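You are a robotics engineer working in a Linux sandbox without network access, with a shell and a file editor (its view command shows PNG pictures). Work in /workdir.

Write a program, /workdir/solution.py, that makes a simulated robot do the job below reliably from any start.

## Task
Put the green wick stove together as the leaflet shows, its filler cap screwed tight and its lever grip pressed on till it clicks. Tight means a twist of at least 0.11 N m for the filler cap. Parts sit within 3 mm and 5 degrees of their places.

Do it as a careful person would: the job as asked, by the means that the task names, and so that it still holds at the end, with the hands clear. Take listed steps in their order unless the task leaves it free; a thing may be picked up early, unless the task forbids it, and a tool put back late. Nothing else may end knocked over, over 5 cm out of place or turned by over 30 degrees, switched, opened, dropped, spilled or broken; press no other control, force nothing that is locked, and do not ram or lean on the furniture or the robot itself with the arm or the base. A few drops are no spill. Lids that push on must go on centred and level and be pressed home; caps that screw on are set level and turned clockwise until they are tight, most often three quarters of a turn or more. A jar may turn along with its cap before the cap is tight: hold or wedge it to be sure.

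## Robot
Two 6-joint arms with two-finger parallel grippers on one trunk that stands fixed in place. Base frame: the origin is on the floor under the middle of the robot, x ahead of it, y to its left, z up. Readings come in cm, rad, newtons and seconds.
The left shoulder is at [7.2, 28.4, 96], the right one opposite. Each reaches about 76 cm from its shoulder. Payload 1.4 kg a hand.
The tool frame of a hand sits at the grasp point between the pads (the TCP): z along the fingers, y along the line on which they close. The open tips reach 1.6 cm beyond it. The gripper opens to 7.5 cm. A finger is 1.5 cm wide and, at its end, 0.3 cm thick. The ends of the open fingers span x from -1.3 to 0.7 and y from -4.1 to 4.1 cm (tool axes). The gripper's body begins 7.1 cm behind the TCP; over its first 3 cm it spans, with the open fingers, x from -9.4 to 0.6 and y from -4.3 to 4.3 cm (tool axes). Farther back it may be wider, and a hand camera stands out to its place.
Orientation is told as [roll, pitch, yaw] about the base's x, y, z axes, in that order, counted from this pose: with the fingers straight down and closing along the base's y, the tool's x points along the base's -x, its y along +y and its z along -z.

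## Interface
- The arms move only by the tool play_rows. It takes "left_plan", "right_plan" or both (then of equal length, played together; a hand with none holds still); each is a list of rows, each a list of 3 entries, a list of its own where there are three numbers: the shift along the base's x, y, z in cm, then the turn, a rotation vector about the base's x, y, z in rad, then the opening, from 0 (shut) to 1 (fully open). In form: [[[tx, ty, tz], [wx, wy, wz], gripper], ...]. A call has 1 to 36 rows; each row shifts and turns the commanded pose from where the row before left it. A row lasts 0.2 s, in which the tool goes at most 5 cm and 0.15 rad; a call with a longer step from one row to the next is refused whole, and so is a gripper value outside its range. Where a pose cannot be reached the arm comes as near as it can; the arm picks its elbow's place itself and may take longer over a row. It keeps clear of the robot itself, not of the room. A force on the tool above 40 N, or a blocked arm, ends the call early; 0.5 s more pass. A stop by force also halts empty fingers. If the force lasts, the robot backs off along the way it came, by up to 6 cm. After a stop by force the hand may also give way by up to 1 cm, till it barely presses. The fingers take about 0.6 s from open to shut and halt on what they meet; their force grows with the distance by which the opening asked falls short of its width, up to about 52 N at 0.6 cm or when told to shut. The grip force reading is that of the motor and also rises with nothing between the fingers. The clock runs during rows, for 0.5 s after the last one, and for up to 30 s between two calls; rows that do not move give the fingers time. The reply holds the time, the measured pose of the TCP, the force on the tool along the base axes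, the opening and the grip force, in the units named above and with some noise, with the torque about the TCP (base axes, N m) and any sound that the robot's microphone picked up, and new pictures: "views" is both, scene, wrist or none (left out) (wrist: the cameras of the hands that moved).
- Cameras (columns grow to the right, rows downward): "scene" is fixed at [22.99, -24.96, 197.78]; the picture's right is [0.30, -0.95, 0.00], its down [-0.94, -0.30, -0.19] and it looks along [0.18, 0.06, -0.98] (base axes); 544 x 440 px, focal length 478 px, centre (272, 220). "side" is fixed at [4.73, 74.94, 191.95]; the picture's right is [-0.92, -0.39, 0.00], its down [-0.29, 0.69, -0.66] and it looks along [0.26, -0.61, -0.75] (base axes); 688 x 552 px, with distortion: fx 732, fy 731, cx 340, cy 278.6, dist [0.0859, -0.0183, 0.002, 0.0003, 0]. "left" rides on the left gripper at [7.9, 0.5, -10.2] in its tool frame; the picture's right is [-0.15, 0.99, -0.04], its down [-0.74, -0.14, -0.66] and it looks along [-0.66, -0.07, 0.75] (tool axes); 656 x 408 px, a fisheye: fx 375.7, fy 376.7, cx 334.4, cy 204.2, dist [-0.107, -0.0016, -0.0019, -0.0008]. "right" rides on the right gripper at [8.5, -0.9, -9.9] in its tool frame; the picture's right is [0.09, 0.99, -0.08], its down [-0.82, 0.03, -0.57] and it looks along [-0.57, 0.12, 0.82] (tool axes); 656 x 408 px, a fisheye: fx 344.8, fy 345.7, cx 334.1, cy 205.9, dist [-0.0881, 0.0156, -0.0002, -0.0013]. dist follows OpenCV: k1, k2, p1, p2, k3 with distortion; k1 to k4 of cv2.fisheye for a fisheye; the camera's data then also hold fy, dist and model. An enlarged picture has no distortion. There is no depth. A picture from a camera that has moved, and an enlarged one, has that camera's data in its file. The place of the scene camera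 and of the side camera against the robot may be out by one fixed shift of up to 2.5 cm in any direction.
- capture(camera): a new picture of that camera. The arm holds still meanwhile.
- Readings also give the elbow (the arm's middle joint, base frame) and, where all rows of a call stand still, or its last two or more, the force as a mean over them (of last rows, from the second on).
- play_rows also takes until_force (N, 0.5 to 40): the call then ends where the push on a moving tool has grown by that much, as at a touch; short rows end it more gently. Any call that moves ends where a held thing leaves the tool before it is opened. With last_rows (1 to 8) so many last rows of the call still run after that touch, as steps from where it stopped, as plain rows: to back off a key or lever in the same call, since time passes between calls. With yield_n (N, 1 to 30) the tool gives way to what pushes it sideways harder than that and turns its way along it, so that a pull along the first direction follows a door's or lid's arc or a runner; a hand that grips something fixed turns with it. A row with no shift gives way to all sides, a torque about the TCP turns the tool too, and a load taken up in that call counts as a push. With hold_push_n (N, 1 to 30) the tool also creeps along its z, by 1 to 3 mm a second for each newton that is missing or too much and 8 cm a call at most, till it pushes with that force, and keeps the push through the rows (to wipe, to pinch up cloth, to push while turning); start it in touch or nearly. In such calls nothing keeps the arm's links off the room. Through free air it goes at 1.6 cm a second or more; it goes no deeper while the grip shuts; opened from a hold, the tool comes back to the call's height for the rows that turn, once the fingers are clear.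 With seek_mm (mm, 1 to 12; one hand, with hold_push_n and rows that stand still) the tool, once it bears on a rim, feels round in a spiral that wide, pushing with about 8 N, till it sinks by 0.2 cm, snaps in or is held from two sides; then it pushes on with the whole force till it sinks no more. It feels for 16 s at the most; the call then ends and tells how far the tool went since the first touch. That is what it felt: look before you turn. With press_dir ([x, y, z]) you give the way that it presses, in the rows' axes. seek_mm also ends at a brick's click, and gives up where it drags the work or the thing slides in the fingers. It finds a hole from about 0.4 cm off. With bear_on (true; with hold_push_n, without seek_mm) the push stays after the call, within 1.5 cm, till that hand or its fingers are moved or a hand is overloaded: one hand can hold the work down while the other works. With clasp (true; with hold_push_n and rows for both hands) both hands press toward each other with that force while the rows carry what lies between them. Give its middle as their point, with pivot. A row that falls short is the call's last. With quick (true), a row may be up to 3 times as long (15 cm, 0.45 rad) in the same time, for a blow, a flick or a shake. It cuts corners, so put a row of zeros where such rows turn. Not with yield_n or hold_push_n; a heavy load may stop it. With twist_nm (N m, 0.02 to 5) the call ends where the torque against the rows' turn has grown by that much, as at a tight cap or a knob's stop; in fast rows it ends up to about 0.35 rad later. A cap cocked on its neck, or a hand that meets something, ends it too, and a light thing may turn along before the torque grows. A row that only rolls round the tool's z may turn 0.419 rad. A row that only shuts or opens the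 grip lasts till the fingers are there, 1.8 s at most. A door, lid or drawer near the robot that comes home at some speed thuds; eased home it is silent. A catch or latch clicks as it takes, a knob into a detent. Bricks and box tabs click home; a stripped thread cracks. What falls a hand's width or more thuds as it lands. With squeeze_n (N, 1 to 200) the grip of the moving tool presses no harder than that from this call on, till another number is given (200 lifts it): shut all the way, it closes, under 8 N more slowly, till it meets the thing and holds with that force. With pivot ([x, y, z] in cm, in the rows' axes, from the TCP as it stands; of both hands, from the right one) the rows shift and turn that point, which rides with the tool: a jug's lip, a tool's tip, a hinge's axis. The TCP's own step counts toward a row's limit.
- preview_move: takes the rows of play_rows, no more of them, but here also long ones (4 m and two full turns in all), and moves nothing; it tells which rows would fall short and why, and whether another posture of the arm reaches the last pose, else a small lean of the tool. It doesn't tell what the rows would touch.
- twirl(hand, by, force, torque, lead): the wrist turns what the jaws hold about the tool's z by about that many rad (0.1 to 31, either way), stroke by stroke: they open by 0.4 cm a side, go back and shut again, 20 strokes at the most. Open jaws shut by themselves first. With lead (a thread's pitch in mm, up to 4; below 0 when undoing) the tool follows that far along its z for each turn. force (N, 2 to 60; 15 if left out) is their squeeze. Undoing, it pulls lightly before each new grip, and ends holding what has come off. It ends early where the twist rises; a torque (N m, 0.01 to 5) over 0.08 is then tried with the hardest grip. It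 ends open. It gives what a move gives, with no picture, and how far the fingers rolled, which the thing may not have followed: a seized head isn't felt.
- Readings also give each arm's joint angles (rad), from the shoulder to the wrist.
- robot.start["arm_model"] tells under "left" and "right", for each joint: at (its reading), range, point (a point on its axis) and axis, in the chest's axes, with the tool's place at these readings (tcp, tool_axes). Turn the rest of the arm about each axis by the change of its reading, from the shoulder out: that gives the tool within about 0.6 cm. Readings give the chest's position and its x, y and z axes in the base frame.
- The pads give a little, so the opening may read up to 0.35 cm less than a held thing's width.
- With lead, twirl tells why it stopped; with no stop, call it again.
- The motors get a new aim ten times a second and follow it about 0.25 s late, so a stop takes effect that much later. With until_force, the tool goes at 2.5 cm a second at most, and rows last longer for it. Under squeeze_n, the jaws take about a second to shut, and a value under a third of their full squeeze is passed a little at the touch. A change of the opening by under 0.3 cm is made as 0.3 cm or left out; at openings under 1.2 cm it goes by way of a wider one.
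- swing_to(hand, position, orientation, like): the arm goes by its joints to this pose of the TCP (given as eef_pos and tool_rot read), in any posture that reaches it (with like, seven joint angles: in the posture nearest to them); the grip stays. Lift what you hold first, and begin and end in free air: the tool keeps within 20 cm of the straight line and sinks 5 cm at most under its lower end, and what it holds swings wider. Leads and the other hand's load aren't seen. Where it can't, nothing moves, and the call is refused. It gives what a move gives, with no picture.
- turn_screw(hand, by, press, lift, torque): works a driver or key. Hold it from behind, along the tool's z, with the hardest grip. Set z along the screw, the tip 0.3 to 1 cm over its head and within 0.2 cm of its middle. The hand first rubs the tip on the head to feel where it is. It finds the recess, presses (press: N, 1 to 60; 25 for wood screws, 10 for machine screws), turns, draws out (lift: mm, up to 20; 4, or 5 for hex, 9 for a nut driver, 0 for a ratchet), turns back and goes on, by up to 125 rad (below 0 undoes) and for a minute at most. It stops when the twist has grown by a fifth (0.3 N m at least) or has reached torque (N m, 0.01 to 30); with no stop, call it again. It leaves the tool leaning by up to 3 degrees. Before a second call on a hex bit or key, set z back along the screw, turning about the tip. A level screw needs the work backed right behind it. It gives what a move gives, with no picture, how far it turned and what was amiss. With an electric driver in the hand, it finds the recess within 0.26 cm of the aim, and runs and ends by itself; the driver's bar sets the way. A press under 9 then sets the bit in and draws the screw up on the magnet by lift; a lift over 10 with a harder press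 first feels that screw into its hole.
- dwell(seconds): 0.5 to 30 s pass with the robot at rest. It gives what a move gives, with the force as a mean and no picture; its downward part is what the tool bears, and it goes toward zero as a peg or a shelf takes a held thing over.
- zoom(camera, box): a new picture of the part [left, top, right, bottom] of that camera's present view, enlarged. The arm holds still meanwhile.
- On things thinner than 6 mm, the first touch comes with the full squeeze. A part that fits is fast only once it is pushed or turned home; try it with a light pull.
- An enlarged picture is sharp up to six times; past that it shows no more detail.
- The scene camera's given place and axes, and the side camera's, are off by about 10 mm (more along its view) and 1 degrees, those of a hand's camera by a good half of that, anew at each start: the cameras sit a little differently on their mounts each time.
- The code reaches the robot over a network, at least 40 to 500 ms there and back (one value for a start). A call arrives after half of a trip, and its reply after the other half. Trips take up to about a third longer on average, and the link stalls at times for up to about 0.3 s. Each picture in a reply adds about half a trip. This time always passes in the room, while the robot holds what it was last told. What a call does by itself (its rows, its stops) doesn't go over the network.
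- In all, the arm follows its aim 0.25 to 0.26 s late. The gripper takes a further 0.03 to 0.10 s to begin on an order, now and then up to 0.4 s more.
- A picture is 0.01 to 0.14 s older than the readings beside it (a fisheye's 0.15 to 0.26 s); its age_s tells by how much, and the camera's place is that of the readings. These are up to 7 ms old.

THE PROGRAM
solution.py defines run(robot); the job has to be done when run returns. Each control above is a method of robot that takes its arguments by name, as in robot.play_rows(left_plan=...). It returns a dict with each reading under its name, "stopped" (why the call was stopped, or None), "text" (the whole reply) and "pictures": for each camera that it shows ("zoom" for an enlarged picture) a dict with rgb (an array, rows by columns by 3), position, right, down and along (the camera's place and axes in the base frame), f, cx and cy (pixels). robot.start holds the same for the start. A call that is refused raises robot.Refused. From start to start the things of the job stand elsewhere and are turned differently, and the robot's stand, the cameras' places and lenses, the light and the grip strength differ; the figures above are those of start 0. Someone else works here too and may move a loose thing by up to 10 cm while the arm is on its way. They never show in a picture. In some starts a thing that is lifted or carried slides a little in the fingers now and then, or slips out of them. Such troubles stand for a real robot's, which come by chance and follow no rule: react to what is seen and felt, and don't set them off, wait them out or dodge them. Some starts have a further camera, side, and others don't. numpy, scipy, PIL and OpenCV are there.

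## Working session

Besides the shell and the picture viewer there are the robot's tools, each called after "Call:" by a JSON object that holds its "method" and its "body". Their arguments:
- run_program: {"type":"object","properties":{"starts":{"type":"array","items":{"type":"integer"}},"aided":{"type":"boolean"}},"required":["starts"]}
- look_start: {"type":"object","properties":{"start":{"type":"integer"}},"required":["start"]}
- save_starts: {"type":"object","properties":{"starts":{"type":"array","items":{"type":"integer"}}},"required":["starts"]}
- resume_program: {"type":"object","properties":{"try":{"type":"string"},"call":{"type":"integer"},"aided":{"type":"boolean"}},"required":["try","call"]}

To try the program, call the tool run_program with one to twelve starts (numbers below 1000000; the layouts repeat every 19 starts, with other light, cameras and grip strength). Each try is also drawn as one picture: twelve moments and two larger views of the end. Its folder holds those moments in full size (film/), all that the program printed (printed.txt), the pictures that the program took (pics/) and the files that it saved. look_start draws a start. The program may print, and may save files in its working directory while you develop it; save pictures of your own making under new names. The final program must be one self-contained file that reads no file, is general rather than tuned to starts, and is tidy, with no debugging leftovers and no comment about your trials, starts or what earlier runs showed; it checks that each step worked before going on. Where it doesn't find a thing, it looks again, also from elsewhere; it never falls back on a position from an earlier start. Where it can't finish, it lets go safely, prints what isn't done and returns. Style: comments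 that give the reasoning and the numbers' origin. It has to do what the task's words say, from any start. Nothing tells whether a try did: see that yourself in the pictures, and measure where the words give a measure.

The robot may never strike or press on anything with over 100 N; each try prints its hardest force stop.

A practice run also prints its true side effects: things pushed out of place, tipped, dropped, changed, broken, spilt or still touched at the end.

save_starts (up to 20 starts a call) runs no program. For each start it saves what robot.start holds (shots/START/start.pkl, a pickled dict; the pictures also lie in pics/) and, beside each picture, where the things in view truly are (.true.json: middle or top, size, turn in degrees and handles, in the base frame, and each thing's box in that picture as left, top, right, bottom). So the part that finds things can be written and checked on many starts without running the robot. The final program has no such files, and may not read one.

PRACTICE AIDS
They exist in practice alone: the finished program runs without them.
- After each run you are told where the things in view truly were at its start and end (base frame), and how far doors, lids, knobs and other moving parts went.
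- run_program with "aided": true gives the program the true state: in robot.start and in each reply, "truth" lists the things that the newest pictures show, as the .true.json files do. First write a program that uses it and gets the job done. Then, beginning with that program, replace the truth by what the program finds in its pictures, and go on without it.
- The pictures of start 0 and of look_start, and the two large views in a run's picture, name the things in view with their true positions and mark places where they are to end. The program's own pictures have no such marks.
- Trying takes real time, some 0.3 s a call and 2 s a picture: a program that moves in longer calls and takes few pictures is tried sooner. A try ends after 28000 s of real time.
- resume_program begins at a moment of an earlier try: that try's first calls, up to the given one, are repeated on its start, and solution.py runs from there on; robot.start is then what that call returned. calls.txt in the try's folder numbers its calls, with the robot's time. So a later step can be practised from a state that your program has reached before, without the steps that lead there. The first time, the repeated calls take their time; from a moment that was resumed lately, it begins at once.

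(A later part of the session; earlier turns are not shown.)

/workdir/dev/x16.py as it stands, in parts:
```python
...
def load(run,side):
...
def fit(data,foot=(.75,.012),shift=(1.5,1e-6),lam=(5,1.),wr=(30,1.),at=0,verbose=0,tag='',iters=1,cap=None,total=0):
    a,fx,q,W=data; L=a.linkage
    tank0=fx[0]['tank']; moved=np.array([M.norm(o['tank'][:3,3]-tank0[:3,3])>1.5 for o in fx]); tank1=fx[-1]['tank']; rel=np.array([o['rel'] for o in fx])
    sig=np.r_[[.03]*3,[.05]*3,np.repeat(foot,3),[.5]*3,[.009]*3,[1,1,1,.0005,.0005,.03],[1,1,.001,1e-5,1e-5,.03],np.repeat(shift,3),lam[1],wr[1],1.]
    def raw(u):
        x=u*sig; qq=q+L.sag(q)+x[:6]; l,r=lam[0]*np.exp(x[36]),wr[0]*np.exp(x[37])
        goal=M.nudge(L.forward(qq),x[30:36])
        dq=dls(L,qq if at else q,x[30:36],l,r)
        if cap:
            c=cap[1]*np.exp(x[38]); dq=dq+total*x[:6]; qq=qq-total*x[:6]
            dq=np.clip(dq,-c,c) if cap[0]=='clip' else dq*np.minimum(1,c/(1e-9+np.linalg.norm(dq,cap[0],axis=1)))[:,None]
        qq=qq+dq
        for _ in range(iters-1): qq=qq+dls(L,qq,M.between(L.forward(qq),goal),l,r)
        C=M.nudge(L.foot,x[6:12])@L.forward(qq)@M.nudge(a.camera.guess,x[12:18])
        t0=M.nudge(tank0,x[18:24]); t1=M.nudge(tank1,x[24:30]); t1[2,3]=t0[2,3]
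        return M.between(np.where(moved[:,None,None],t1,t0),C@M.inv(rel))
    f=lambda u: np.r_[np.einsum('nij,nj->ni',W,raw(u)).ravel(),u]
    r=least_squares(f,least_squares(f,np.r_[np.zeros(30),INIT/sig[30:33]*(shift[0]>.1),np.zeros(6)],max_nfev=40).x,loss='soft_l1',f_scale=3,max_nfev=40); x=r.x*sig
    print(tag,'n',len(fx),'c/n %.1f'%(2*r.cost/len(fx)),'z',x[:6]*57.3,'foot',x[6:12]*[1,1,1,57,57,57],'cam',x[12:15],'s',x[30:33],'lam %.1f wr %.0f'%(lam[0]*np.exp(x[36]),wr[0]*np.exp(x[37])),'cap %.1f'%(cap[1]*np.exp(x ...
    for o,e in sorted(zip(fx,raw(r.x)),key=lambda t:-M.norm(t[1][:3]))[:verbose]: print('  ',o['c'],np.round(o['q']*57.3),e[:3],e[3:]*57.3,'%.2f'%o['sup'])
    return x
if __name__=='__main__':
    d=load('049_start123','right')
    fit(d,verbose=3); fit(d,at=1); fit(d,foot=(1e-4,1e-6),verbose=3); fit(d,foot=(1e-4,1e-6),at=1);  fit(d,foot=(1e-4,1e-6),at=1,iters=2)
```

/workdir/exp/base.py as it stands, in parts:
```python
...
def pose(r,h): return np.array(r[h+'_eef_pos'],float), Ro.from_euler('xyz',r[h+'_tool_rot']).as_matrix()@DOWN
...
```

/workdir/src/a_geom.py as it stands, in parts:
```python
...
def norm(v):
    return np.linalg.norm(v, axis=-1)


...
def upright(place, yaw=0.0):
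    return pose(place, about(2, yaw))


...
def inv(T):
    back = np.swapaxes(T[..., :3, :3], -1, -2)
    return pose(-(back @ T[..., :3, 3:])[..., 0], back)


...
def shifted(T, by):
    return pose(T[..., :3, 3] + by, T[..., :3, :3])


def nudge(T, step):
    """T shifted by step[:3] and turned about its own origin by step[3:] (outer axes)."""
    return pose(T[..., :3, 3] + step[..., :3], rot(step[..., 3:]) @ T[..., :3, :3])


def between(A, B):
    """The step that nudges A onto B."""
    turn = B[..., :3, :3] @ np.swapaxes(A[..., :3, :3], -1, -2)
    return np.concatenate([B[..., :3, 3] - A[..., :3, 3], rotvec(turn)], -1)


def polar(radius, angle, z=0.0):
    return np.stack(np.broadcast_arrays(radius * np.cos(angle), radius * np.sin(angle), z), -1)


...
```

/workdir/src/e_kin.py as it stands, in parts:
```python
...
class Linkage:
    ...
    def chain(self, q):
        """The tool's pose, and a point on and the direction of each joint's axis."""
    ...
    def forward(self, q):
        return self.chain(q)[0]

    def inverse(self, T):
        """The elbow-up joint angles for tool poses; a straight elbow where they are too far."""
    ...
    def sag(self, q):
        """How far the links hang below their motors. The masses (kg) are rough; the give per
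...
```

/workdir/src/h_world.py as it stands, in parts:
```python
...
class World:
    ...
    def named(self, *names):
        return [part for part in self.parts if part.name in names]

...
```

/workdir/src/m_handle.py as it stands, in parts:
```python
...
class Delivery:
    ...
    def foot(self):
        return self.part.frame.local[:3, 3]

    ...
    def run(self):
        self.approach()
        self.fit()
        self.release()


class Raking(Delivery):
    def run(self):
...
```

```bash
cd /workdir; cd dev; cat > x18.py <<'E'
from x16 import *
def jac(L,q):
    T,p,ax=L.chain(q); return np.swapaxes(np.concatenate([np.cross(ax,T[:,None,:3,3]-p),ax],-1),1,2),T
def fit2(data,mode,ordn=2,cap=(.15,1.),foot=(.2,.012),rotS=1e-6,verbose=0,init=(-2,0,.6),tag='',lam=0):
    a,fx,q,W=data; L=a.linkage
    tank0=fx[0]['tank']; moved=np.array([M.norm(o['tank'][:3,3]-tank0[:3,3])>1.5 for o in fx]); tank1=fx[-1]['tank']; rel=np.array([o['rel'] for o in fx])
    sig=np.r_[[.015]*3,[.04]*3,np.repeat(foot,3),[.5]*3,[.009]*3,[1,1,1,.0005,.0005,.03],[1,1,.001,1e-5,1e-5,.03],[1.2]*3,[rotS]*3,cap[1]]
    def raw(u):
        x=u*sig; sag=L.sag(q); qq=q+sag+x[:6]; c=cap[0]*np.exp(x[36]); s=x[30:36]
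        lim=lambda dq: dq*np.minimum(1,c/(1e-9+np.linalg.norm(dq,ordn,axis=1)))[:,None]
        def lin(at):
            J,T=jac(L,at); return np.linalg.solve(J,np.c_[s[:3]+np.cross(s[3:],T[:,:3,3]-[45,0,0]),0*q[:,:3]+s[3:]][...,None])[...,0]
        if mode=='read': dq=lim(lin(q))
        if mode=='links': dq=lim(lin(qq))
        if mode=='exact': dq=lim(L.inverse(M.shifted(L.forward(qq),s[:3]))-qq)
        if mode=='exactr': dq=lim(L.inverse(M.shifted(L.forward(q),s[:3]))-q)
        if mode in('true','true0'):
            dq=0*q
            for _ in range(8): dq=.3*dq+.7*lim(lin((qq if mode=='true' else q)+dq))
        if mode=='rigid': dq=0
        C=M.nudge(L.foot,x[6:12]+(mode=='rigid')*s)@L.forward(qq+dq)@M.nudge(a.camera.guess,x[12:18])
        t0=M.nudge(tank0,x[18:24]); t1=M.nudge(tank1,x[24:30]); t1[2,3]=t0[2,3]
        return M.between(np.where(moved[:,None,None],t1,t0),C@M.inv(rel))
    f=lambda u: np.r_[np.einsum('nij,nj->ni',W,raw(u)).ravel(),u]
    r=least_squares(f,least_squares(f,np.r_[np.zeros(30),np.array(init)/1.2,0,0,0,0],max_nfev=40).x,loss='soft_l1',f_scale=3,max_nfev=40); x=r.x*sig
    print(tag,mode,ordn,'c/n %.2f'%(2*r.cost/len(fx)),'z',x[:6]*57.3,'foot',x[9:12]*57,'s',x[30:36 if rotS>1e-5 else 33]*[1,1,1,57,57,57][:6 if rotS>1e-5 else 3],'cap %.3f'%(cap[0]*np.exp(x[36])),'tank',tank0[:3,3]+x[18:21])
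    for o,e in sorted(zip(fx,raw(r.x)),key=lambda t:-M.norm(t[1][:3]))[:verbose]: print('  ',o['c'],np.round(o['q']*57.3),e[:3],e[3:]*57.3,'%.2f'%o['sup'])
    return x
if __name__=='__main__':
    d=load('049_start123','right')
    for mode in('read','links','exact','exactr','true','true0'):
        for o in(2,np.inf): fit2(d,mode,o)
E
python x18.py | sed 's/  */ /g; s/\[ /[/g'
```

```text
 read 2 c/n 5.66 z [0.28 0.25 -0.01 -5.72 0.59 -1.29] foot [0.1 -0.68 0.18] s [-1.96 0.03 0.68] cap 0.139 tank [59.8 -8.87 73.66]
 read inf c/n 5.94 z [0.26 0.21 0.04 -5.74 0.58 -1.29] foot [0.09 -0.67 0.17] s [-1.88 0.08 0.63] cap 0.103 tank [59.88 -8.85 73.62]
 links 2 c/n 5.64 z [0.29 0.13 -0.11 -5.67 0.53 -1.26] foot [0.06 -0.51 0.18] s [-1.98 -0. 0.68] cap 0.143 tank [59.8 -8.89 73.68]
 links inf c/n 5.81 z [0.26 0.09 -0.04 -5.7 0.52 -1.26] foot [0.05 -0.51 0.17] s [-1.92 0.07 0.64] cap 0.108 tank [59.86 -8.86 73.65]
 exact 2 c/n 6.54 z [0.3 0.22 -0.05 -5.77 0.57 -1.29] foot [0.1 -0.55 0.19] s [-2.04 -0.02 0.63] cap 0.140 tank [59.79 -8.84 73.61]
 exact inf c/n 6.91 z [0.27 0.12 0.14 -5.87 0.55 -1.29] foot [0.08 -0.55 0.17] s [-1.93 0.07 0.72] cap 0.103 tank [59.85 -8.81 73.68]
 exactr 2 c/n 6.95 z [0.33 0.31 0.09 -5.82 0.64 -1.31] foot [0.16 -0.71 0.21] s [-1.96 0. 0.6 ] cap 0.133 tank [59.81 -8.79 73.57]
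 exactr inf c/n 7.00 z [0.29 0.21 0.18 -5.83 0.6 -1.31] foot [0.13 -0.72 0.19] s [-1.8 -0. 0.62] cap 0.090 tank [59.95 -8.84 73.6 ]
 true 2 c/n 7.19 z [0.35 0.17 0.09 -5.82 0.61 -1.29] foot [0.13 -0.58 0.22] s [-1.89 -0.03 0.53] cap 0.125 tank [59.9 -8.78 73.54]
 true inf c/n 7.67 z [0.34 -0. 0.34 -5.92 0.58 -1.29] foot [0.1 -0.58 0.21] s [-1.81 -0.02 0.77] cap 0.094 tank [59.87 -8.8 73.78]
 true0 2 c/n 7.85 z [0.38 0.23 0.27 -5.9 0.67 -1.31] foot [0.18 -0.73 0.24] s [-1.79 -0.01 0.48] cap 0.119 tank [59.91 -8.72 73.48]
 true0 inf c/n 8.28 z [0.36 0.09 0.45 -5.94 0.63 -1.32] foot [0.16 -0.74 0.23] s [-1.73 -0.07 0.73] cap 0.091 tank [59.88 -8.82 73.75]
```

```bash
cd /workdir/dev; python - <<'E' | sed 's/  */ /g; s/\[ /[/g; s/ tank.*//'
from x18 import *
d=load('049_start123','right')
fit2(d,'links',verbose=4); fit2(d,'links',rotS=.02)
for run in('048_start123','048_start120','048_start125','048_start126'):
    for side in('left','right'):
        d=load(run,side); t=run[-3:]+side[0]
        fit2(d,'rigid',init=(0,0,0),tag=t); fit2(d,'links',cap=(.14,1e-6),init=(0,0,0),tag=t); fit2(d,'links',cap=(.04,1),init=(0,0,0),tag=t)
E
```

```text
 links 2 c/n 5.64 z [0.29 0.13 -0.11 -5.67 0.53 -1.26] foot [0.06 -0.51 0.18] s [-1.98 -0. 0.68] cap 0.143
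 41 [54. 16. 107. 70. 76. 26.] [0.38 -0.25 0.32] [0.2 -0.69 -0.08] 0.83
 8 [-10. 66. 34. 35. -57. -101.] [0.25 -0.27 0.37] [0.01 -0.37 -0.08] 0.76
 9 [-10. 70. 27. 78. -68. 103.] [0.3 -0.16 0.32] [0.1 -0.68 -0.39] 0.88
 19 [8. 41. 40. 70. -39. 70.] [-0.01 0.21 0.31] [0.14 -0.14 -0.06] 0.92
 links 2 c/n 3.33 z [0.4 -0.03 -0.02 -5.6 0.45 -1.25] foot [-0.15 0.28 0.26] s [-2.21 -0.18 0.96 0.17 -0.92 -0.54] cap 0.186
123l rigid 2 c/n 4.01 z [0.61 0.2 0.33 1.89 2.09 3.58] foot [0.03 -0.86 0.38] s [0.79 0.37 -0.1 ] cap 0.150
123l links 2 c/n 3.75 z [0.68 0.17 0.77 1.49 2.1 3.56] foot [0.03 -0.89 0.44] s [1.05 -0.18 -0.13] cap 0.140
123l links 2 c/n 3.76 z [0.76 0.16 0.69 1.57 2.1 3.56] foot [0.04 -0.87 0.47] s [0.39 0.05 0.1 ] cap 0.040
123r rigid 2 c/n 11.82 z [0.36 -0.35 1.14 -6.43 0.43 -1.77] foot [0.06 -0.37 0.23] s [-0.88 0.49 0.51] cap 0.150
123r links 2 c/n 4.66 z [0.42 -0.19 0.47 -5.97 0.47 -1.63] foot [0.07 -0.36 0.27] s [-1.82 0.07 0.79] cap 0.140
123r links 2 c/n 7.13 z [0.39 -0.23 0.81 -6.23 0.47 -1.75] foot [0.1 -0.39 0.25] s [-1.77 0.05 1.09] cap 0.173
120l rigid 2 c/n 2.31 z [-0.32 -0.11 0.45 -1.79 0.63 1.84] foot [0.04 -0.55 -0.2 ] s [-0.01 -0.43 0.26] cap 0.150
120l links 2 c/n 2.31 z [-0.43 -0.12 0.49 -1.82 0.62 1.84] foot [0.04 -0.55 -0.27] s [0.4 -0.25 0.13] cap 0.140
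120l links 2 c/n 2.31 z [-0.35 -0.11 0.46 -1.79 0.63 1.84] foot [0.04 -0.55 -0.22] s [0.04 -0.34 0.16] cap 0.041
120r rigid 2 c/n 3.29 z [-0.32 0.23 0.28 2.45 0.43 -1.42] foot [0.11 -0.94 -0.21] s [0.48 -0.36 0.02] cap 0.150
120r links 2 c/n 2.77 z [-0.34 0.18 0.51 2.28 0.44 -1.42] foot [0.12 -0.95 -0.22] s [0.87 -0.12 0.28] cap 0.140
120r links 2 c/n 2.63 z [-0.41 0.17 0.62 2.19 0.44 -1.42] foot [0.12 -0.95 -0.26] s [0.45 -0.04 0.11] cap 0.040
125l rigid 2 c/n 1.97 z [-0.05 0.08 0.37 0.81 -0.71 -0.38] foot [0.03 -0.74 -0.03] s [0.27 -0.36 0.03] cap 0.150
125l links 2 c/n 1.97 z [-0.11 0.07 0.39 0.8 -0.71 -0.38] foot [0.03 -0.75 -0.07] s [0.41 -0.16 0.1 ] cap 0.140
125l links 2 c/n 1.92 z [-0.1 0.06 0.46 0.74 -0.71 -0.38] foot [0.03 -0.75 -0.06] s [0.3 -0.14 -0. ] cap 0.041
125r rigid 2 c/n 1.75 z [0.07 0. 0.2 -1.82 1.35 -1.58] foot [-0. -0.64 0.05] s [-0.37 -0.08 0.06] cap 0.150
125r links 2 c/n 1.75 z [0.06 0. 0.22 -1.84 1.35 -1.59] foot [-0. -0.64 0.04] s [-0.46 -0.07 -0.08] cap 0.140
125r links 2 c/n 1.75 z [0.08 0. 0.21 -1.83 1.35 -1.58] foot [-0. -0.64 0.05] s [-0.21 -0.07 0.02] cap 0.028
126l rigid 2 c/n 3.04 z [0.05 0.77 0.42 -0.5 0.76 -1.09] foot [0.13 -1.48 0.03] s [-0.18 0.3 0.03] cap 0.150
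126l links 2 c/n 3.02 z [-0.01 0.76 0.44 -0.51 0.75 -1.08] foot [0.12 -1.47 -0.01] s [-0.07 0.49 -0.02] cap 0.140
126l links 2 c/n 3.04 z [0.08 0.77 0.43 -0.5 0.76 -1.09] foot [0.13 -1.48 0.05] s [-0.12 0.09 0.03] cap 0.028
126r rigid 2 c/n 2.76 z [-0.17 0.45 0.51 -0.75 -2.86 1.77] foot [-0.13 -1.27 -0.11] s [-0.2 -0.37 0.05] cap 0.150
126r links 2 c/n 2.73 z [-0.06 0.43 0.52 -0.73 -2.85 1.75] foot [-0.12 -1.26 -0.04] s [-0.22 -0.88 0.06] cap 0.140
126r links 2 c/n 2.76 z [-0.22 0.45 0.52 -0.75 -2.86 1.74] foot [-0.14 -1.26 -0.14] s [-0.24 -0.2 0.07] cap 0.035
```

```bash
cd /workdir/dev; python - <<'E' | sed 's/  */ /g; s/\[ /[/g; s/ foot \[[^]]*\]//'
from x18 import *
d=load('049_start123','right'); k=dict(rotS=.02,foot=(1e-5,1e-7))
for m in('read','links','exact','true'):
  for o in (2,np.inf): fit2(d,m,o,**k)
fit2(d,'links',verbose=3,**k)
for run in('048_start123','048_start120','048_start125','048_start126'):
    for side in('left','right'):
        d=load(run,side); t=run[-3:]+side[0]
        fit2(d,'links',cap=(.18,.5),init=(0,0,0),tag=t,**k)
E
```

```text
 read 2 c/n 2.96 z [0.53 0.19 0.04 -5.61 0.53 -1.29] s [-2.19 -0.16 0.99 0.07 -0.91 -0.53] cap 0.183 tank [59.62 -9.09 73.45]
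 read inf c/n 2.98 z [0.52 0.17 0.05 -5.61 0.53 -1.29] s [-2.15 -0.13 0.99 0.05 -0.91 -0.54] cap 0.139 tank [59.66 -9.08 73.45]
 links 2 c/n 3.53 z [0.56 0.12 -0.06 -5.62 0.47 -1.25] s [-2.18 -0.18 0.9 0.08 -0.71 -0.51] cap 0.177 tank [59.68 -9.06 73.49]
 links inf c/n 3.52 z [0.54 0.11 -0.05 -5.62 0.46 -1.25] s [-2.15 -0.14 0.9 0.05 -0.71 -0.53] cap 0.135 tank [59.72 -9.05 73.5 ]
 exact 2 c/n 7.87 z [0.36 -0.15 -0.03 -5.79 0.58 -1.32] s [-2.01 -0.01 0.64 0. 0. 0. ] cap 0.135 tank [59.81 -8.97 73.38]
 exact inf c/n 8.20 z [0.32 -0.25 0.17 -5.89 0.57 -1.33] s [-1.93 0.07 0.71 0. 0. 0. ] cap 0.102 tank [59.83 -8.95 73.44]
 true 2 c/n 5.47 z [0.57 0.09 0.23 -5.79 0.54 -1.3 ] s [-1.95 -0.23 0.85 0.14 -0.78 -0.4 ] cap 0.145 tank [59.88 -9.03 73.4 ]
 true inf c/n 5.37 z [0.52 0.06 0.25 -5.79 0.54 -1.3 ] s [-1.9 -0.19 0.83 0.13 -0.77 -0.34] cap 0.110 tank [59.91 -9.04 73.39]
 links 2 c/n 3.53 z [0.56 0.12 -0.06 -5.62 0.47 -1.25] s [-2.18 -0.18 0.9 0.08 -0.71 -0.51] cap 0.177 tank [59.68 -9.06 73.49]
 41 [54. 16. 107. 70. 76. 26.] [0.28 -0.16 0.17] [0.11 -0.43 0.11] 0.83
 19 [8. 41. 40. 70. -39. 70.] [-0.11 0.29 0.15] [0.14 0.13 0.14] 0.92
 30 [33. 56. 30. 78. 6. 49.] [-0.05 0.32 -0. ] [0.3 -0. 0.15] 0.87
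123l links 2 c/n 3.68 z [0.39 0.15 0.65 1.6 2.1 3.57] s [1.21 0.49 0.56 0.03 -0.88 0.77] cap 0.184 tank [60.19 -8.57 73.4 ]
123r links 2 c/n 3.33 z [0.62 0.04 0.06 -5.64 0.46 -1.55] s [-2.18 0.07 0.9 0.07 -0.66 -0.32] cap 0.179 tank [59.43 -8.74 73.65]
120l links 2 c/n 2.30 z [-0.41 -0.12 0.5 -1.83 0.63 1.84] s [0.44 -0.36 0.57 0.04 -0.56 -0.47] cap 0.180 tank [61.38 -10.27 73.16]
120r links 2 c/n 2.79 z [-0.24 0.19 0.47 2.3 0.44 -1.42] s [1.12 -0.39 0.87 0.13 -0.94 -0.37] cap 0.211 tank [61.44 -10.29 73.54]
125l links 2 c/n 1.94 z [-0.13 0.07 0.39 0.8 -0.71 -0.38] s [0.48 -0.19 0.51 0.03 -0.75 -0.1 ] cap 0.180 tank [51.82 -11.46 73.56]
125r links 2 c/n 1.74 z [0.05 0.01 0.23 -1.85 1.35 -1.59] s [-0.39 0.01 0.17 -0. -0.65 0.07] cap 0.180 tank [52.18 -11.75 73.23]
126l links 2 c/n 2.92 z [0.06 0.77 0.44 -0.49 0.75 -1.08] s [-0.04 0.26 0.63 0.11 -1.5 -0.08] cap 0.180 tank [46.7 -15.92 73.95]
126r links 2 c/n 2.74 z [-0.16 0.44 0.51 -0.72 -2.86 1.76] s [-0. -0.59 0.57 -0.11 -1.28 0.14] cap 0.180 tank [46.78 -15.56 74.01]
```

```bash
cd /workdir/dev; python - <<'E' | sed 's/  */ /g; s/\[ /[/g'
from harness import *
import n_job as M
rows={}
for f in sorted(glob.glob('../runs/*/ck_survey.pkl')):
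    try: w,start,n=pickle.load(open(f,'rb'))
    except Exception as e: continue
    for a in w.arms:
        z=w.belief.x[a.zeros]*57.3; rows[f.split('start')[1].split('/')[0]+a.side]=(M.norm(z[3:5]*[1,.7]),f[8:-14],n,a.side,z,w.belief.x[a.foot.slot][:3])
print(len(rows))
for r in sorted(rows.values(),key=lambda r:-r[0])[:9]: print(*r[1:])
print(np.array([r[4] for r in rows.values()]).std(0),np.array([r[4] for r in rows.values()]).mean(0))
E
```

```text
108
049_start123 81 right [0.27 -0.16 0.21 -5.75 0.37 -1.7 ] [-1.28 0.76 -0.03]
034_start85 80 right [0.38 -0.15 -0.23 -5.43 0.56 -1.92] [-1.46 -0.12 0.1 ]
033_start66 80 right [0.45 -0.06 -0.3 -5.39 0.59 -1.84] [-1.59 0.18 0.1 ]
029_start67 82 left [0.13 0.51 -1.04 4.99 1.47 -1.56] [0.23 0.25 -0.13]
011_start38 85 right [-0.16 0.05 -0.61 4.89 -0.47 2.68] [0.94 -0.7 -0.34]
029_start56 87 right [0.97 -0.54 -0.15 -4.48 0.16 -4.73] [-0.94 1.06 0.02]
042_start45 81 left [0.51 -0.19 0.82 -4.21 1.53 -2.92] [-1.21 0.59 0.13]
034_start86 83 left [0.06 0.5 0.09 4.18 1.22 -0.97] [0.65 0.06 0.02]
029_start58 97 left [0.75 0.09 -0.72 4.22 0.59 -1.87] [0.93 0.16 0.02]
[0.51 0.28 0.39 2.29 1.52 1.8 ] [-0.02 0.15 0.12 0.36 -0.18 -0.45]
```

```bash
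cd /workdir/dev; cat > x19.py <<'E'
from harness import *
import n_job as M, itertools
rows={}; G=[]
P=np.array(list(itertools.product((20,25,30,35,40),(-25,-15,-5,5),(-20,-10,0))),float)
for f in sorted(glob.glob('../runs/*/ck_survey.pkl')):
    w,start,n=pickle.load(open(f,'rb')); st=int(f.split('start')[1].split('/')[0]); tank=w.named('tank')[0]
    th=[t for g in glob.glob(f'/workdir/shots/{st%19}/pics/*.true.json') for t in json.load(open(g))['things'] if 'tank' in t['name']][0]
    yaw=np.radians(th['yaw']+180); T=M.upright([*(np.array(th['centre'][:2])-1.6*w.scale*M.polar(1,yaw)[:2]),th['foot_top_z'][0]],yaw); g=T@M.inv(tank.T); G.append(M.between(T,tank.T))
    for a in w.arms:
        L=a.linkage; Tr=M.pose(P*[1,a.outward,1],M.FINGERS_DOWN); q=L.inverse(Tr)
        rows[st%19,a.side]=M.between(L.foot@Tr,g@a.foot.T@L.forward(q+L.sag(q)+w.belief.x[a.zeros]))[:,:3]*[1,a.outward,1]
E=np.array(list(rows.values())); print(E.shape,'gauge',np.mean(G,0)[:3],np.std(G,0)[:3],np.abs(G).max(0)[:3])
for i in np.argsort(M.norm(E.std(0)))[:6]: print(P[i],E[:,i].mean(0),E[:,i].std(0),abs(E[:,i]).max(0))
E
python x19.py; grep -n "\.foot\b\|\.links\|\.angles\|\.zeros" ../src/*.py *.py | grep -v "linkage.foot\|^x[0-9]" | cut -c1-170
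```

```text
(38, 60, 3) gauge [-0.07 -0.07  0.19] [0.64 0.68 0.17] [1.43 1.7  0.57]
[40.  5.  0.] [-0.02 -0.   -0.04] [0.21 0.11 0.17] [0.47 0.3  0.8 ]
[35.  5.  0.] [-0.03 -0.02 -0.02] [0.21 0.12 0.17] [0.47 0.34 0.77]
[ 40.   5. -10.] [-0.02  0.02 -0.04] [0.21 0.12 0.17] [0.48 0.33 0.8 ]
[40. -5.  0.] [-0.02  0.03 -0.06] [0.17 0.18 0.17] [0.41 0.47 0.82]
[ 40.  -5. -10.] [-0.02  0.08 -0.06] [0.18 0.18 0.17] [0.4  0.52 0.81]
[ 35.   5. -10.] [-0.01 -0.   -0.02] [0.22 0.13 0.17] [0.49 0.38 0.75]
../src/a_geom.py:43:    T = np.zeros(np.broadcast_shapes(place.shape[:-1], axes.shape[:-2]) + (4, 4))
../src/a_geom.py:97:    R = np.zeros(np.shape(angle) + (3, 3))
../src/b_shape.py:100:        depth, tint = np.full(len(rays), np.inf), np.zeros((len(rays), 3))
../src/c_belief.py:14:        self.x = np.zeros(6 * self.SLOTS)
../src/c_belief.py:15:        self.P = np.zeros((len(self.x), len(self.x)))
../src/c_belief.py:64:            J, outer = np.zeros((6, len(self.belief.x))), np.eye(4)
../src/d_view.py:128:        best = np.zeros((12, STEP))
../src/d_view.py:179:    axis = np.r_[thing.T[:3, 2], np.zeros(STEP - 3)]
../src/e_kin.py:26:        self.foot = chest @ pose([*point[0, :2], point[1, 2]])
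../src/g_arm.py:62:        self.zeros, self.play = belief.take(spread(0.03, 0.03)), belief.take(self.PLAY)
../src/g_arm.py:70:        self.command, self.droop = self.as_read(self.q), np.zeros(6)
../src/g_arm.py:79:        self.q, self.links = q, q + self.linkage.sag(q) + [self.lash, 0, 0, 0, 0, 0]
../src/g_arm.py:89:        return self.links + self.belief.x[self.zeros] + self.belief.x[self.play]
../src/g_arm.py:93:        return self.foot.T @ self.linkage.forward(self.angles)
../src/g_arm.py:96:        J, foot = self.foot.twists(), self.foot.T
../src/g_arm.py:97:        _, points, axes = self.linkage.chain(self.angles)
../src/g_arm.py:98:        J[:, self.play] = J[:, self.zeros] = turning(axes @ foot[:3, :3].T, apply(foot, points))
../src/g_arm.py:103:        q = self.linkage.inverse(inv(self.foot.T) @ T) - (self.angles - self.links)
../src/g_arm.py:107:        straight = self.linkage.inverse(inv(self.foot.T) @ T)[..., 2] - self.linkage.limits[2, 0]
../src/g_arm.py:112:        tool, points, _ = self.linkage.chain(q + self.angles - self.q)
../src/g_arm.py:115:        return apply(self.foot.T, centres), np.r_[np.full(len(mix), 4.8), on_tool[:, 3]]
../src/g_arm.py:137:                self.command, self.droop = self.as_read(self.q), np.zeros(6)
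../src/h_world.py:10:NO_SLACK = np.zeros((6, 6))
../src/h_world.py:183:        fit = Fit(view, thing, others, doubt, np.zeros(STEP), (6, 4, 3, 2, 2))
../src/h_world.py:232:                  np.zeros(STEP), (3, 2))
../src/k_survey.py:21:    rgb = np.zeros((height, width, 3), np.uint8)
../src/l_plan.py:58:        usable = np.r_[usable, np.zeros_like(usable[:1])]
../src/l_plan.py:67:    balls, result = hand_balls(gap), np.zeros(len(tools))
../src/l_plan.py:108:        self.free = self.each = np.zeros((2, *usable.shape))
../src/m_handle.py:256:        self.grasp, self.aside = None, np.zeros(3)
../src/m_handle.py:306:            self.arm.settle(self.tool(height + 0.8), 0.15, self.foot)
../src/m_handle.py:312:        self.arm.settle(self.tool(height + 0.35), 0.05, self.foot)
../src/m_handle.py:345:            self.arm.settle(self.tool(end), 0.06, self.foot, tries=3)
../src/m_handle.py:374:            self.arm.settle(self.tool(0.4), 0.2, self.foot)
../src/m_handle.py:411:                arm.bear(self.tool(self.height), force * way, self.foot, rest=2)
../src/m_handle.py:416:            arm.bear(self.tool(self.height), share * force * way, self.foot)
../src/m_handle.py:457:                arm.bear(self.tool(self.height), -self.PUSH * UP, self.foot)
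fake.py:14:    size=np.round((hi-lo)*f).astype(int); rgb=np.zeros((size[1],size[0],3),np.uint8); c=-lo*f
harness.py:59:    for a in world.arms: a.__dict__.pop('strain',0); a.__dict__.setdefault('droop',np.zeros(6)); a.__dict__.setdefault('command',a.as_read(a.q))
harness.py:69:    for a in world.arms: log(a.side,'zeros',b.x[a.zeros]*57.3,'sd',np.sqrt(np.diag(b.P)[a.zeros])*57.3,'cam',b.x[a.camera.slot][:3],'sd',np.sqrt(np.diag(b.P
harness.py:119:        return M.norm(C[:3,3]-(c.T if c.parent is None else c.parent.foot.T)[:3,3])
mock.py:25:    for a in w.arms: a.command=a.as_read(a.q); a.droop=np.zeros(6)
postures.py:6:    T=a.foot.T@a.linkage.forward(q+a.angles-a.q); x,y,z=M.apply(M.inv(T@a.camera.local),w.tank.middle).T
postures.py:14:        out.append(dict(reply={k:x for k,x in r.items() if k!='pictures'},q=a.q,links=a.links,view=v)); log(a.q*57.3,np.array(r['right_joint angles'])*57.3
t_cap2.py:34:        th.shape=shape; k=max(2,tol*v.detail(th.middle)); f=Fit(v,th,oth,db,np.zeros(9),[max(r,k) for r in (9,6,4,3,2,2)])
t_cap2.py:36:        bad=[Fit(v,th.nudged(np.r_[s,0,0,0,0]),oth,db,np.zeros(9),[max(r,k) for r in (9,6,4,3,2,2)]) for s in ((0,0,-1.2),(1,1,0))]
```

```bash
cd /workdir; cp -r src old/src_ctx11; cat tools/ed.py; cat dev/mock.py; sed -n 1,75p src/j_route.py; sed -n 60,135p src/l_plan.py
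```

```text
def sub(f,a,b,n=1):
    s=open(f).read(); assert a in s,(f,a); open(f,'w').write(s.replace(a,b) if n==0 else s.replace(a,b,n))
def cut(f,a,b,new):
    """replace from the start of a up to (not including) b; b None = end of file"""
    s=open(f).read(); i=s.index(a); j=len(s) if b is None else s.index(b,i+1); open(f,'w').write(s[:i]+new+s[j:])
"""Offline smoke test: perfect robot, no pictures. python dev/mock.py runs/X [runs/Y ...]"""
from harness import *
import harness, n_job as M
from n_job import *
class Mock:
    class Refused(Exception): pass
    def bind(s,w): s.w=w; s.T={a.side:a.as_read(a.q) for a in w.arms}; s.gap={a.side:a.gap for a in w.arms}; s.rows=0; s.path=[]; s.n=0; s.low=0
    def reply(s):
        r=dict(stopped=None,text='heard: snap')
        for k,T in s.T.items(): r.update({k+'_eef_pos':T[:3,3],k+'_tool_rot':Rotation.from_matrix(T[:3,:3]@FINGERS_DOWN.T).as_euler('xyz'),k+'_finger_gap':s.gap[k],k+'_ft_force':[0,0,0],k+'_moment':[0,0,.4*(s.n>45)]})
        return r
    def dwell(s,**k): return s.reply()
    def play_rows(s,**k):
        for a in s.w.arms:
            rows=k.get(a.side+'_plan',[]); assert len(rows)<=36
            for d,r,g in rows:
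                assert norm(d)<=5 and norm(r)<=.15 and 0<=g<=1,(d,r,g); s.T[a.side]=nudge(s.T[a.side],np.r_[d,r]); s.rows+=1; s.path.append((a.side,s.T[a.side]))
            if rows:
                s.gap[a.side]=g*7.5
                if g==0:
                    s.gap[a.side]=a.width-.1
        return s.reply()
def setup(path):
    r=Mock(); w=restore(r,path); r.bind(w)
    for a in w.arms: a.command=a.as_read(a.q); a.droop=np.zeros(6)
    return r,w
World.close_up=lambda s,*a,**k:None
World.match=lambda s,*a,**k:None
World.look=lambda s,slacks,*a,**k:[True]*len(slacks)
def bear(s,T,F,p,**k): s.world.robot.n+=1; s.follow(s.joints(shifted(T,-.02*UP)),3.)
Arm.bear=bear
import k_survey
def ret(w):
    for p in list(w.missing): admit(w,p,[])
k_survey.retrieve=ret
OUT=[]; carry0=M.carry
def carry2(w,m):
    w.robot.part=m.part; OUT.append('%s:%s%s%s/%.2f'%(m.part.name[:3],m.arm.side[0],'' if m.target.is_seat else '>','D'*int(m.target.drop),m.value)); carry0(w,m)
M.carry=carry2
def go(r,w):
    M.World=lambda r:w; M.survey=lambda w:None; OUT.clear(); M.print=lambda *a:OUT.append('!'+a[0]+'!') if 'put together' not in a[0] and '!'+a[0]+'!' not in OUT[-1:] else None; t0=time.time(); M.run(r)
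    return '%ds %drows '%(time.time()-t0,r.rows)+' '.join(o for o in OUT if o[0]=='!' or '>' in o or float(o[-4:])<.6)
if __name__=='__main__':
    for d in sys.argv[1:]:
        if os.path.exists(d+'/ck_survey.pkl'): print(d[-2:],go(*setup(d+'/ck_survey.pkl')),flush=True)
from i_hunt import *

# ---------------------------------------------------------------------------
# Moving an arm through free air
# ---------------------------------------------------------------------------

LEEWAY = 0.08  # rad kept from joint limits: the command lies up to that far from the reading
BERTH = 2.5  # cm kept from all things on the way, about thrice the arm's lag across its path
SHYNESS = 3.6  # cm between the arms at which the robot, going by its readings, may halt them


def load_balls(arm):
    """The hand and what it holds."""
    balls = hand_balls(round(arm.gap, 1))
    if arm.held:
        skin = apply(inv(arm.T), arm.held.at(arm.held.shape.skin(2.0)))
        balls = np.r_[balls, np.insert(skin, 3, 0.0, 1)]
    return balls


def bulk(arm, q):
    """What the other arm has to keep out of while this one is at readings q."""
    centres, radii = arm.balls(q, hand_balls(round(arm.gap, 1)))
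    return Balls(centres, radii + SHYNESS)


def obstacles(world, arm):
    """All things, the other arm, and a wide berth round where a missing thing was last."""
    other = world.other(arm)
    astray = [Balls(np.array([[*part.middle[:2], world.level]]), np.array([part.radius + 6]))
              for part in world.missing if part.known]
    return [*world.things(arm.held), *astray, bulk(other, other.q)]


def rooms(world, arm, q, enough, things, balls):
    """The free space of the arm at readings q: to the table, to itself and to each thing."""
    centres, radii = arm.balls(q, balls)
    return np.stack([np.minimum(np.min(centres[..., 2] - radii, -1) - world.level, enough),
                     clearance([arm.shoulder], centres[..., -len(balls):, :], balls[:, 3], enough),
                     *(clearance([thing], centres, radii, enough) for thing in things)], -1)


def room(world, arm, q, enough, things=None):
    return rooms(world, arm, q, enough, things or obstacles(world, arm), load_balls(arm)).min(-1)


def route(world, arm, goal, berth):
    """Readings to go through: the shortest way along a random road map, checked lazily."""
    things, balls, random = obstacles(world, arm), load_balls(arm), world.random
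    ends = np.array([arm.q, goal])
    tight = rooms(world, arm, ends, berth, things, balls)

    def roomy(q):
        """Near the ends, and straight above them, the way may pass a thing as closely as they."""
        tips = (apply(arm.as_read(angles), (0, 0, 4)) * [1, 1, 0.15] for angles in (q, ends))
        need = np.min(tight - 0.25 + 0.12 * cdist(*tips)[..., None], 1)
        return np.all(rooms(world, arm, q, berth, things, balls) >= np.minimum(need, berth), 1)

    along = np.clip(random.uniform(-0.3, 1.3, (300, 1)), 0, 1)
    aside = random.normal([0, 0, 7, 0, 0, 0], [7, 7, 6, 0.1, 0.1, 0.25], (300, 6))
    tools = nudge(arm.as_read(arm.q + along * (goal - arm.q)),
                  aside * random.uniform(0.2, 1.8, (300, 1)))
    above = shifted(arm.as_read(ends)[:, None], np.arange(3, 28, 3)[:, None] * UP)
    nodes = arm.linkage.inverse(inv(arm.linkage.foot) @ np.r_[above.reshape(-1, 4, 4), tools])
    nodes = np.clip(nodes, *(arm.linkage.limits + [1.5 * LEEWAY, -1.5 * LEEWAY]).T)
    nodes = np.r_[ends, nodes[roomy(nodes)]]
    marks = apply(arm.as_read(nodes), [(0, 0, 4), (10, 0, -12), (-9, 0, -8)]).reshape(-1, 9)
    lengths = cdist(marks, marks) / np.sqrt(3) + 2  # each corner costs 2 cm

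    @functools.lru_cache(None)
    def clear(a, b):
        way = np.linspace(nodes[a], nodes[b], int(lengths[a, b] / 0.7) + 3)
        return roomy(way[3::6]).all() and roomy(way).all()

    for _ in range(900):
    return tools, usable, widths


def quality(world, arm, part, tools, rise, gap, taken):
    """How well each of these tool poses serves to grasp a part, with a straight way `rise` cm up
    from it: about 1 with ample joint leeway and room round the hand, 0 if it can't be done.
    A grasp that is taken already has known errors, so it needs less margin."""
    balls, result = hand_balls(gap), np.zeros(len(tools))
    if gap < 3.1:  # farther back, jaws that shut on something thin might catch a rod as well
        balls = np.r_[balls, hand_balls(0)]
    centres, radii = balls[:, :3], balls[:, 3]
    leeway = np.minimum(arm.leeway(tools), arm.leeway(shifted(tools, rise * UP))) + 0.04 * taken
    heights = tools[:, 2, :3] @ centres.T + tools[:, 2, 3:] - radii - world.level
    # A pinch may be up to 0.6 cm shallower, so as to keep the tips off the table.
    body, tips = heights[:, centres[:, 2] < -3].min(1), heights.min(1) + 0.6
    keep = (leeway > LEEWAY) & (body > 0.8 - 0.4 * taken) & (tips > 0)
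    if not keep.any():
        return result
    tools = tools[keep]
    rising = apply(tools, centres) + np.multiply.outer([0, 2, 4.5], UP)[:, None, None]
    read = apply(arm.as_read(arm.joints(tools)), centres)  # by this the robot keeps off itself
    free = np.minimum(clearance(world.things(part), rising, radii, 1.0).min(0) + 0.25 * taken,
                      clearance([TRUNK, arm.shoulder], read, radii, 1.0) + 0.3)
    scores = np.clip([leeway[keep] / 0.3, free / 0.5, body[keep] / 2], 0, 2)
    # Among those that serve, an upright hand with level jaws is the best.
    awkward = 0.1 * np.arccos(np.clip(-tools[:, 2, 2], -1, 1)) + np.abs(tools[:, 2, 1]).clip(0, 0.2)
    result[keep] = ((free > 0.05) * np.minimum(scores.min(0), tips[keep] / 0.6).clip(0, 1)
                    * (0.8 + 0.05 * scores.sum(0) - awkward))
    return result


class Place:
    """A pose of a part on a base frame, and how well each arm grasps it there, or `drop` cm over
    it. `depth` is how far the part has to rise to be free, and `back` the way that frees the open
    hand: up, but for a finger in a sleeve that lies."""

    def __init__(self, world, part, base, local, drop=0.0, share=1.0):
        self.part, self.base, self.local, self.drop = part, base, local, drop
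        self.is_seat = base is world.tank.frame
        self.is_fast = self.is_seat and part.name in FASTENED
        self.depth = part.scale * (SEAT_DEPTH[part.name] if self.is_seat else
                                   HOLE_DEPTH if world.owner(base) else 0.5)
        is_tunnel = part.name in SLEEVES[1:] and self.T[2, 2] < 0.5
        self.back = self.T[:3, 2] if is_tunnel else UP
        points, _, spare = PINCHES[part.name]
        spare = SPARE_ON_SEAT.get(part.name, spare) if self.is_seat else spare
        self.grasps, usable, widths = grasps(part)
        self.gaps = [round(min(width + 2 * spare, FULL_GAP), 1) for width in widths]
        self.free = self.each = np.zeros((2, *usable.shape))
        for side, pinch in np.ndindex(2, len(widths)):
            tools, taken = shifted(self.T, drop * UP) @ self.grasps[pinch], pinch == len(points)
            use = usable[pinch] & (np.abs(tools[..., 2, 1]) < 0.35 + 0.3 * taken + is_tunnel)
            self.each[side, pinch][use] = (1 - 0.04 * pinch) * np.min([
                quality(world, world.arms[side], part, shifted(tools[use], out * self.back),
                        self.depth - drop + 2.5, self.gaps[pinch], taken)
                for out in [0] + [4.5] * int(is_tunnel)], 0)
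        if part.name == "post" and base in [rack.frame for rack in world.named("long rack")]:
            self.each[:, 1:] = 0  # while a tight post is drawn, it creeps 1 cm out of the fingers
        if part.name == "stand":
            self.each[:, 2] *= 0.3  # a fin is nearer, but the stand's weight twists it in the jaws
        if self.is_fast and part.name == "cap":  # the longer the clockwise stroke, the better
            ahead = [np.roll(self.free, steps, -1) for steps in range(12)]
            self.each = np.minimum.accumulate(ahead).mean(0)
        # Grasps that the part's symmetry makes the same count as the best of them.
        repeats = SYMMETRY.get(part.name, len(YAWS))
        self.serves = share * self.each.reshape(*self.each.shape[:-1], repeats, -1).max(-2)
        if base in world.arms:
            self.serves[:] = 0
            self.serves[(world.arms.index(base), *AS_HELD)] = 1

    @property
    def T(self):
        return self.base.T @ self.local

    def heading(self, index):
        """The best of the headings that count as one in `serves`."""
```

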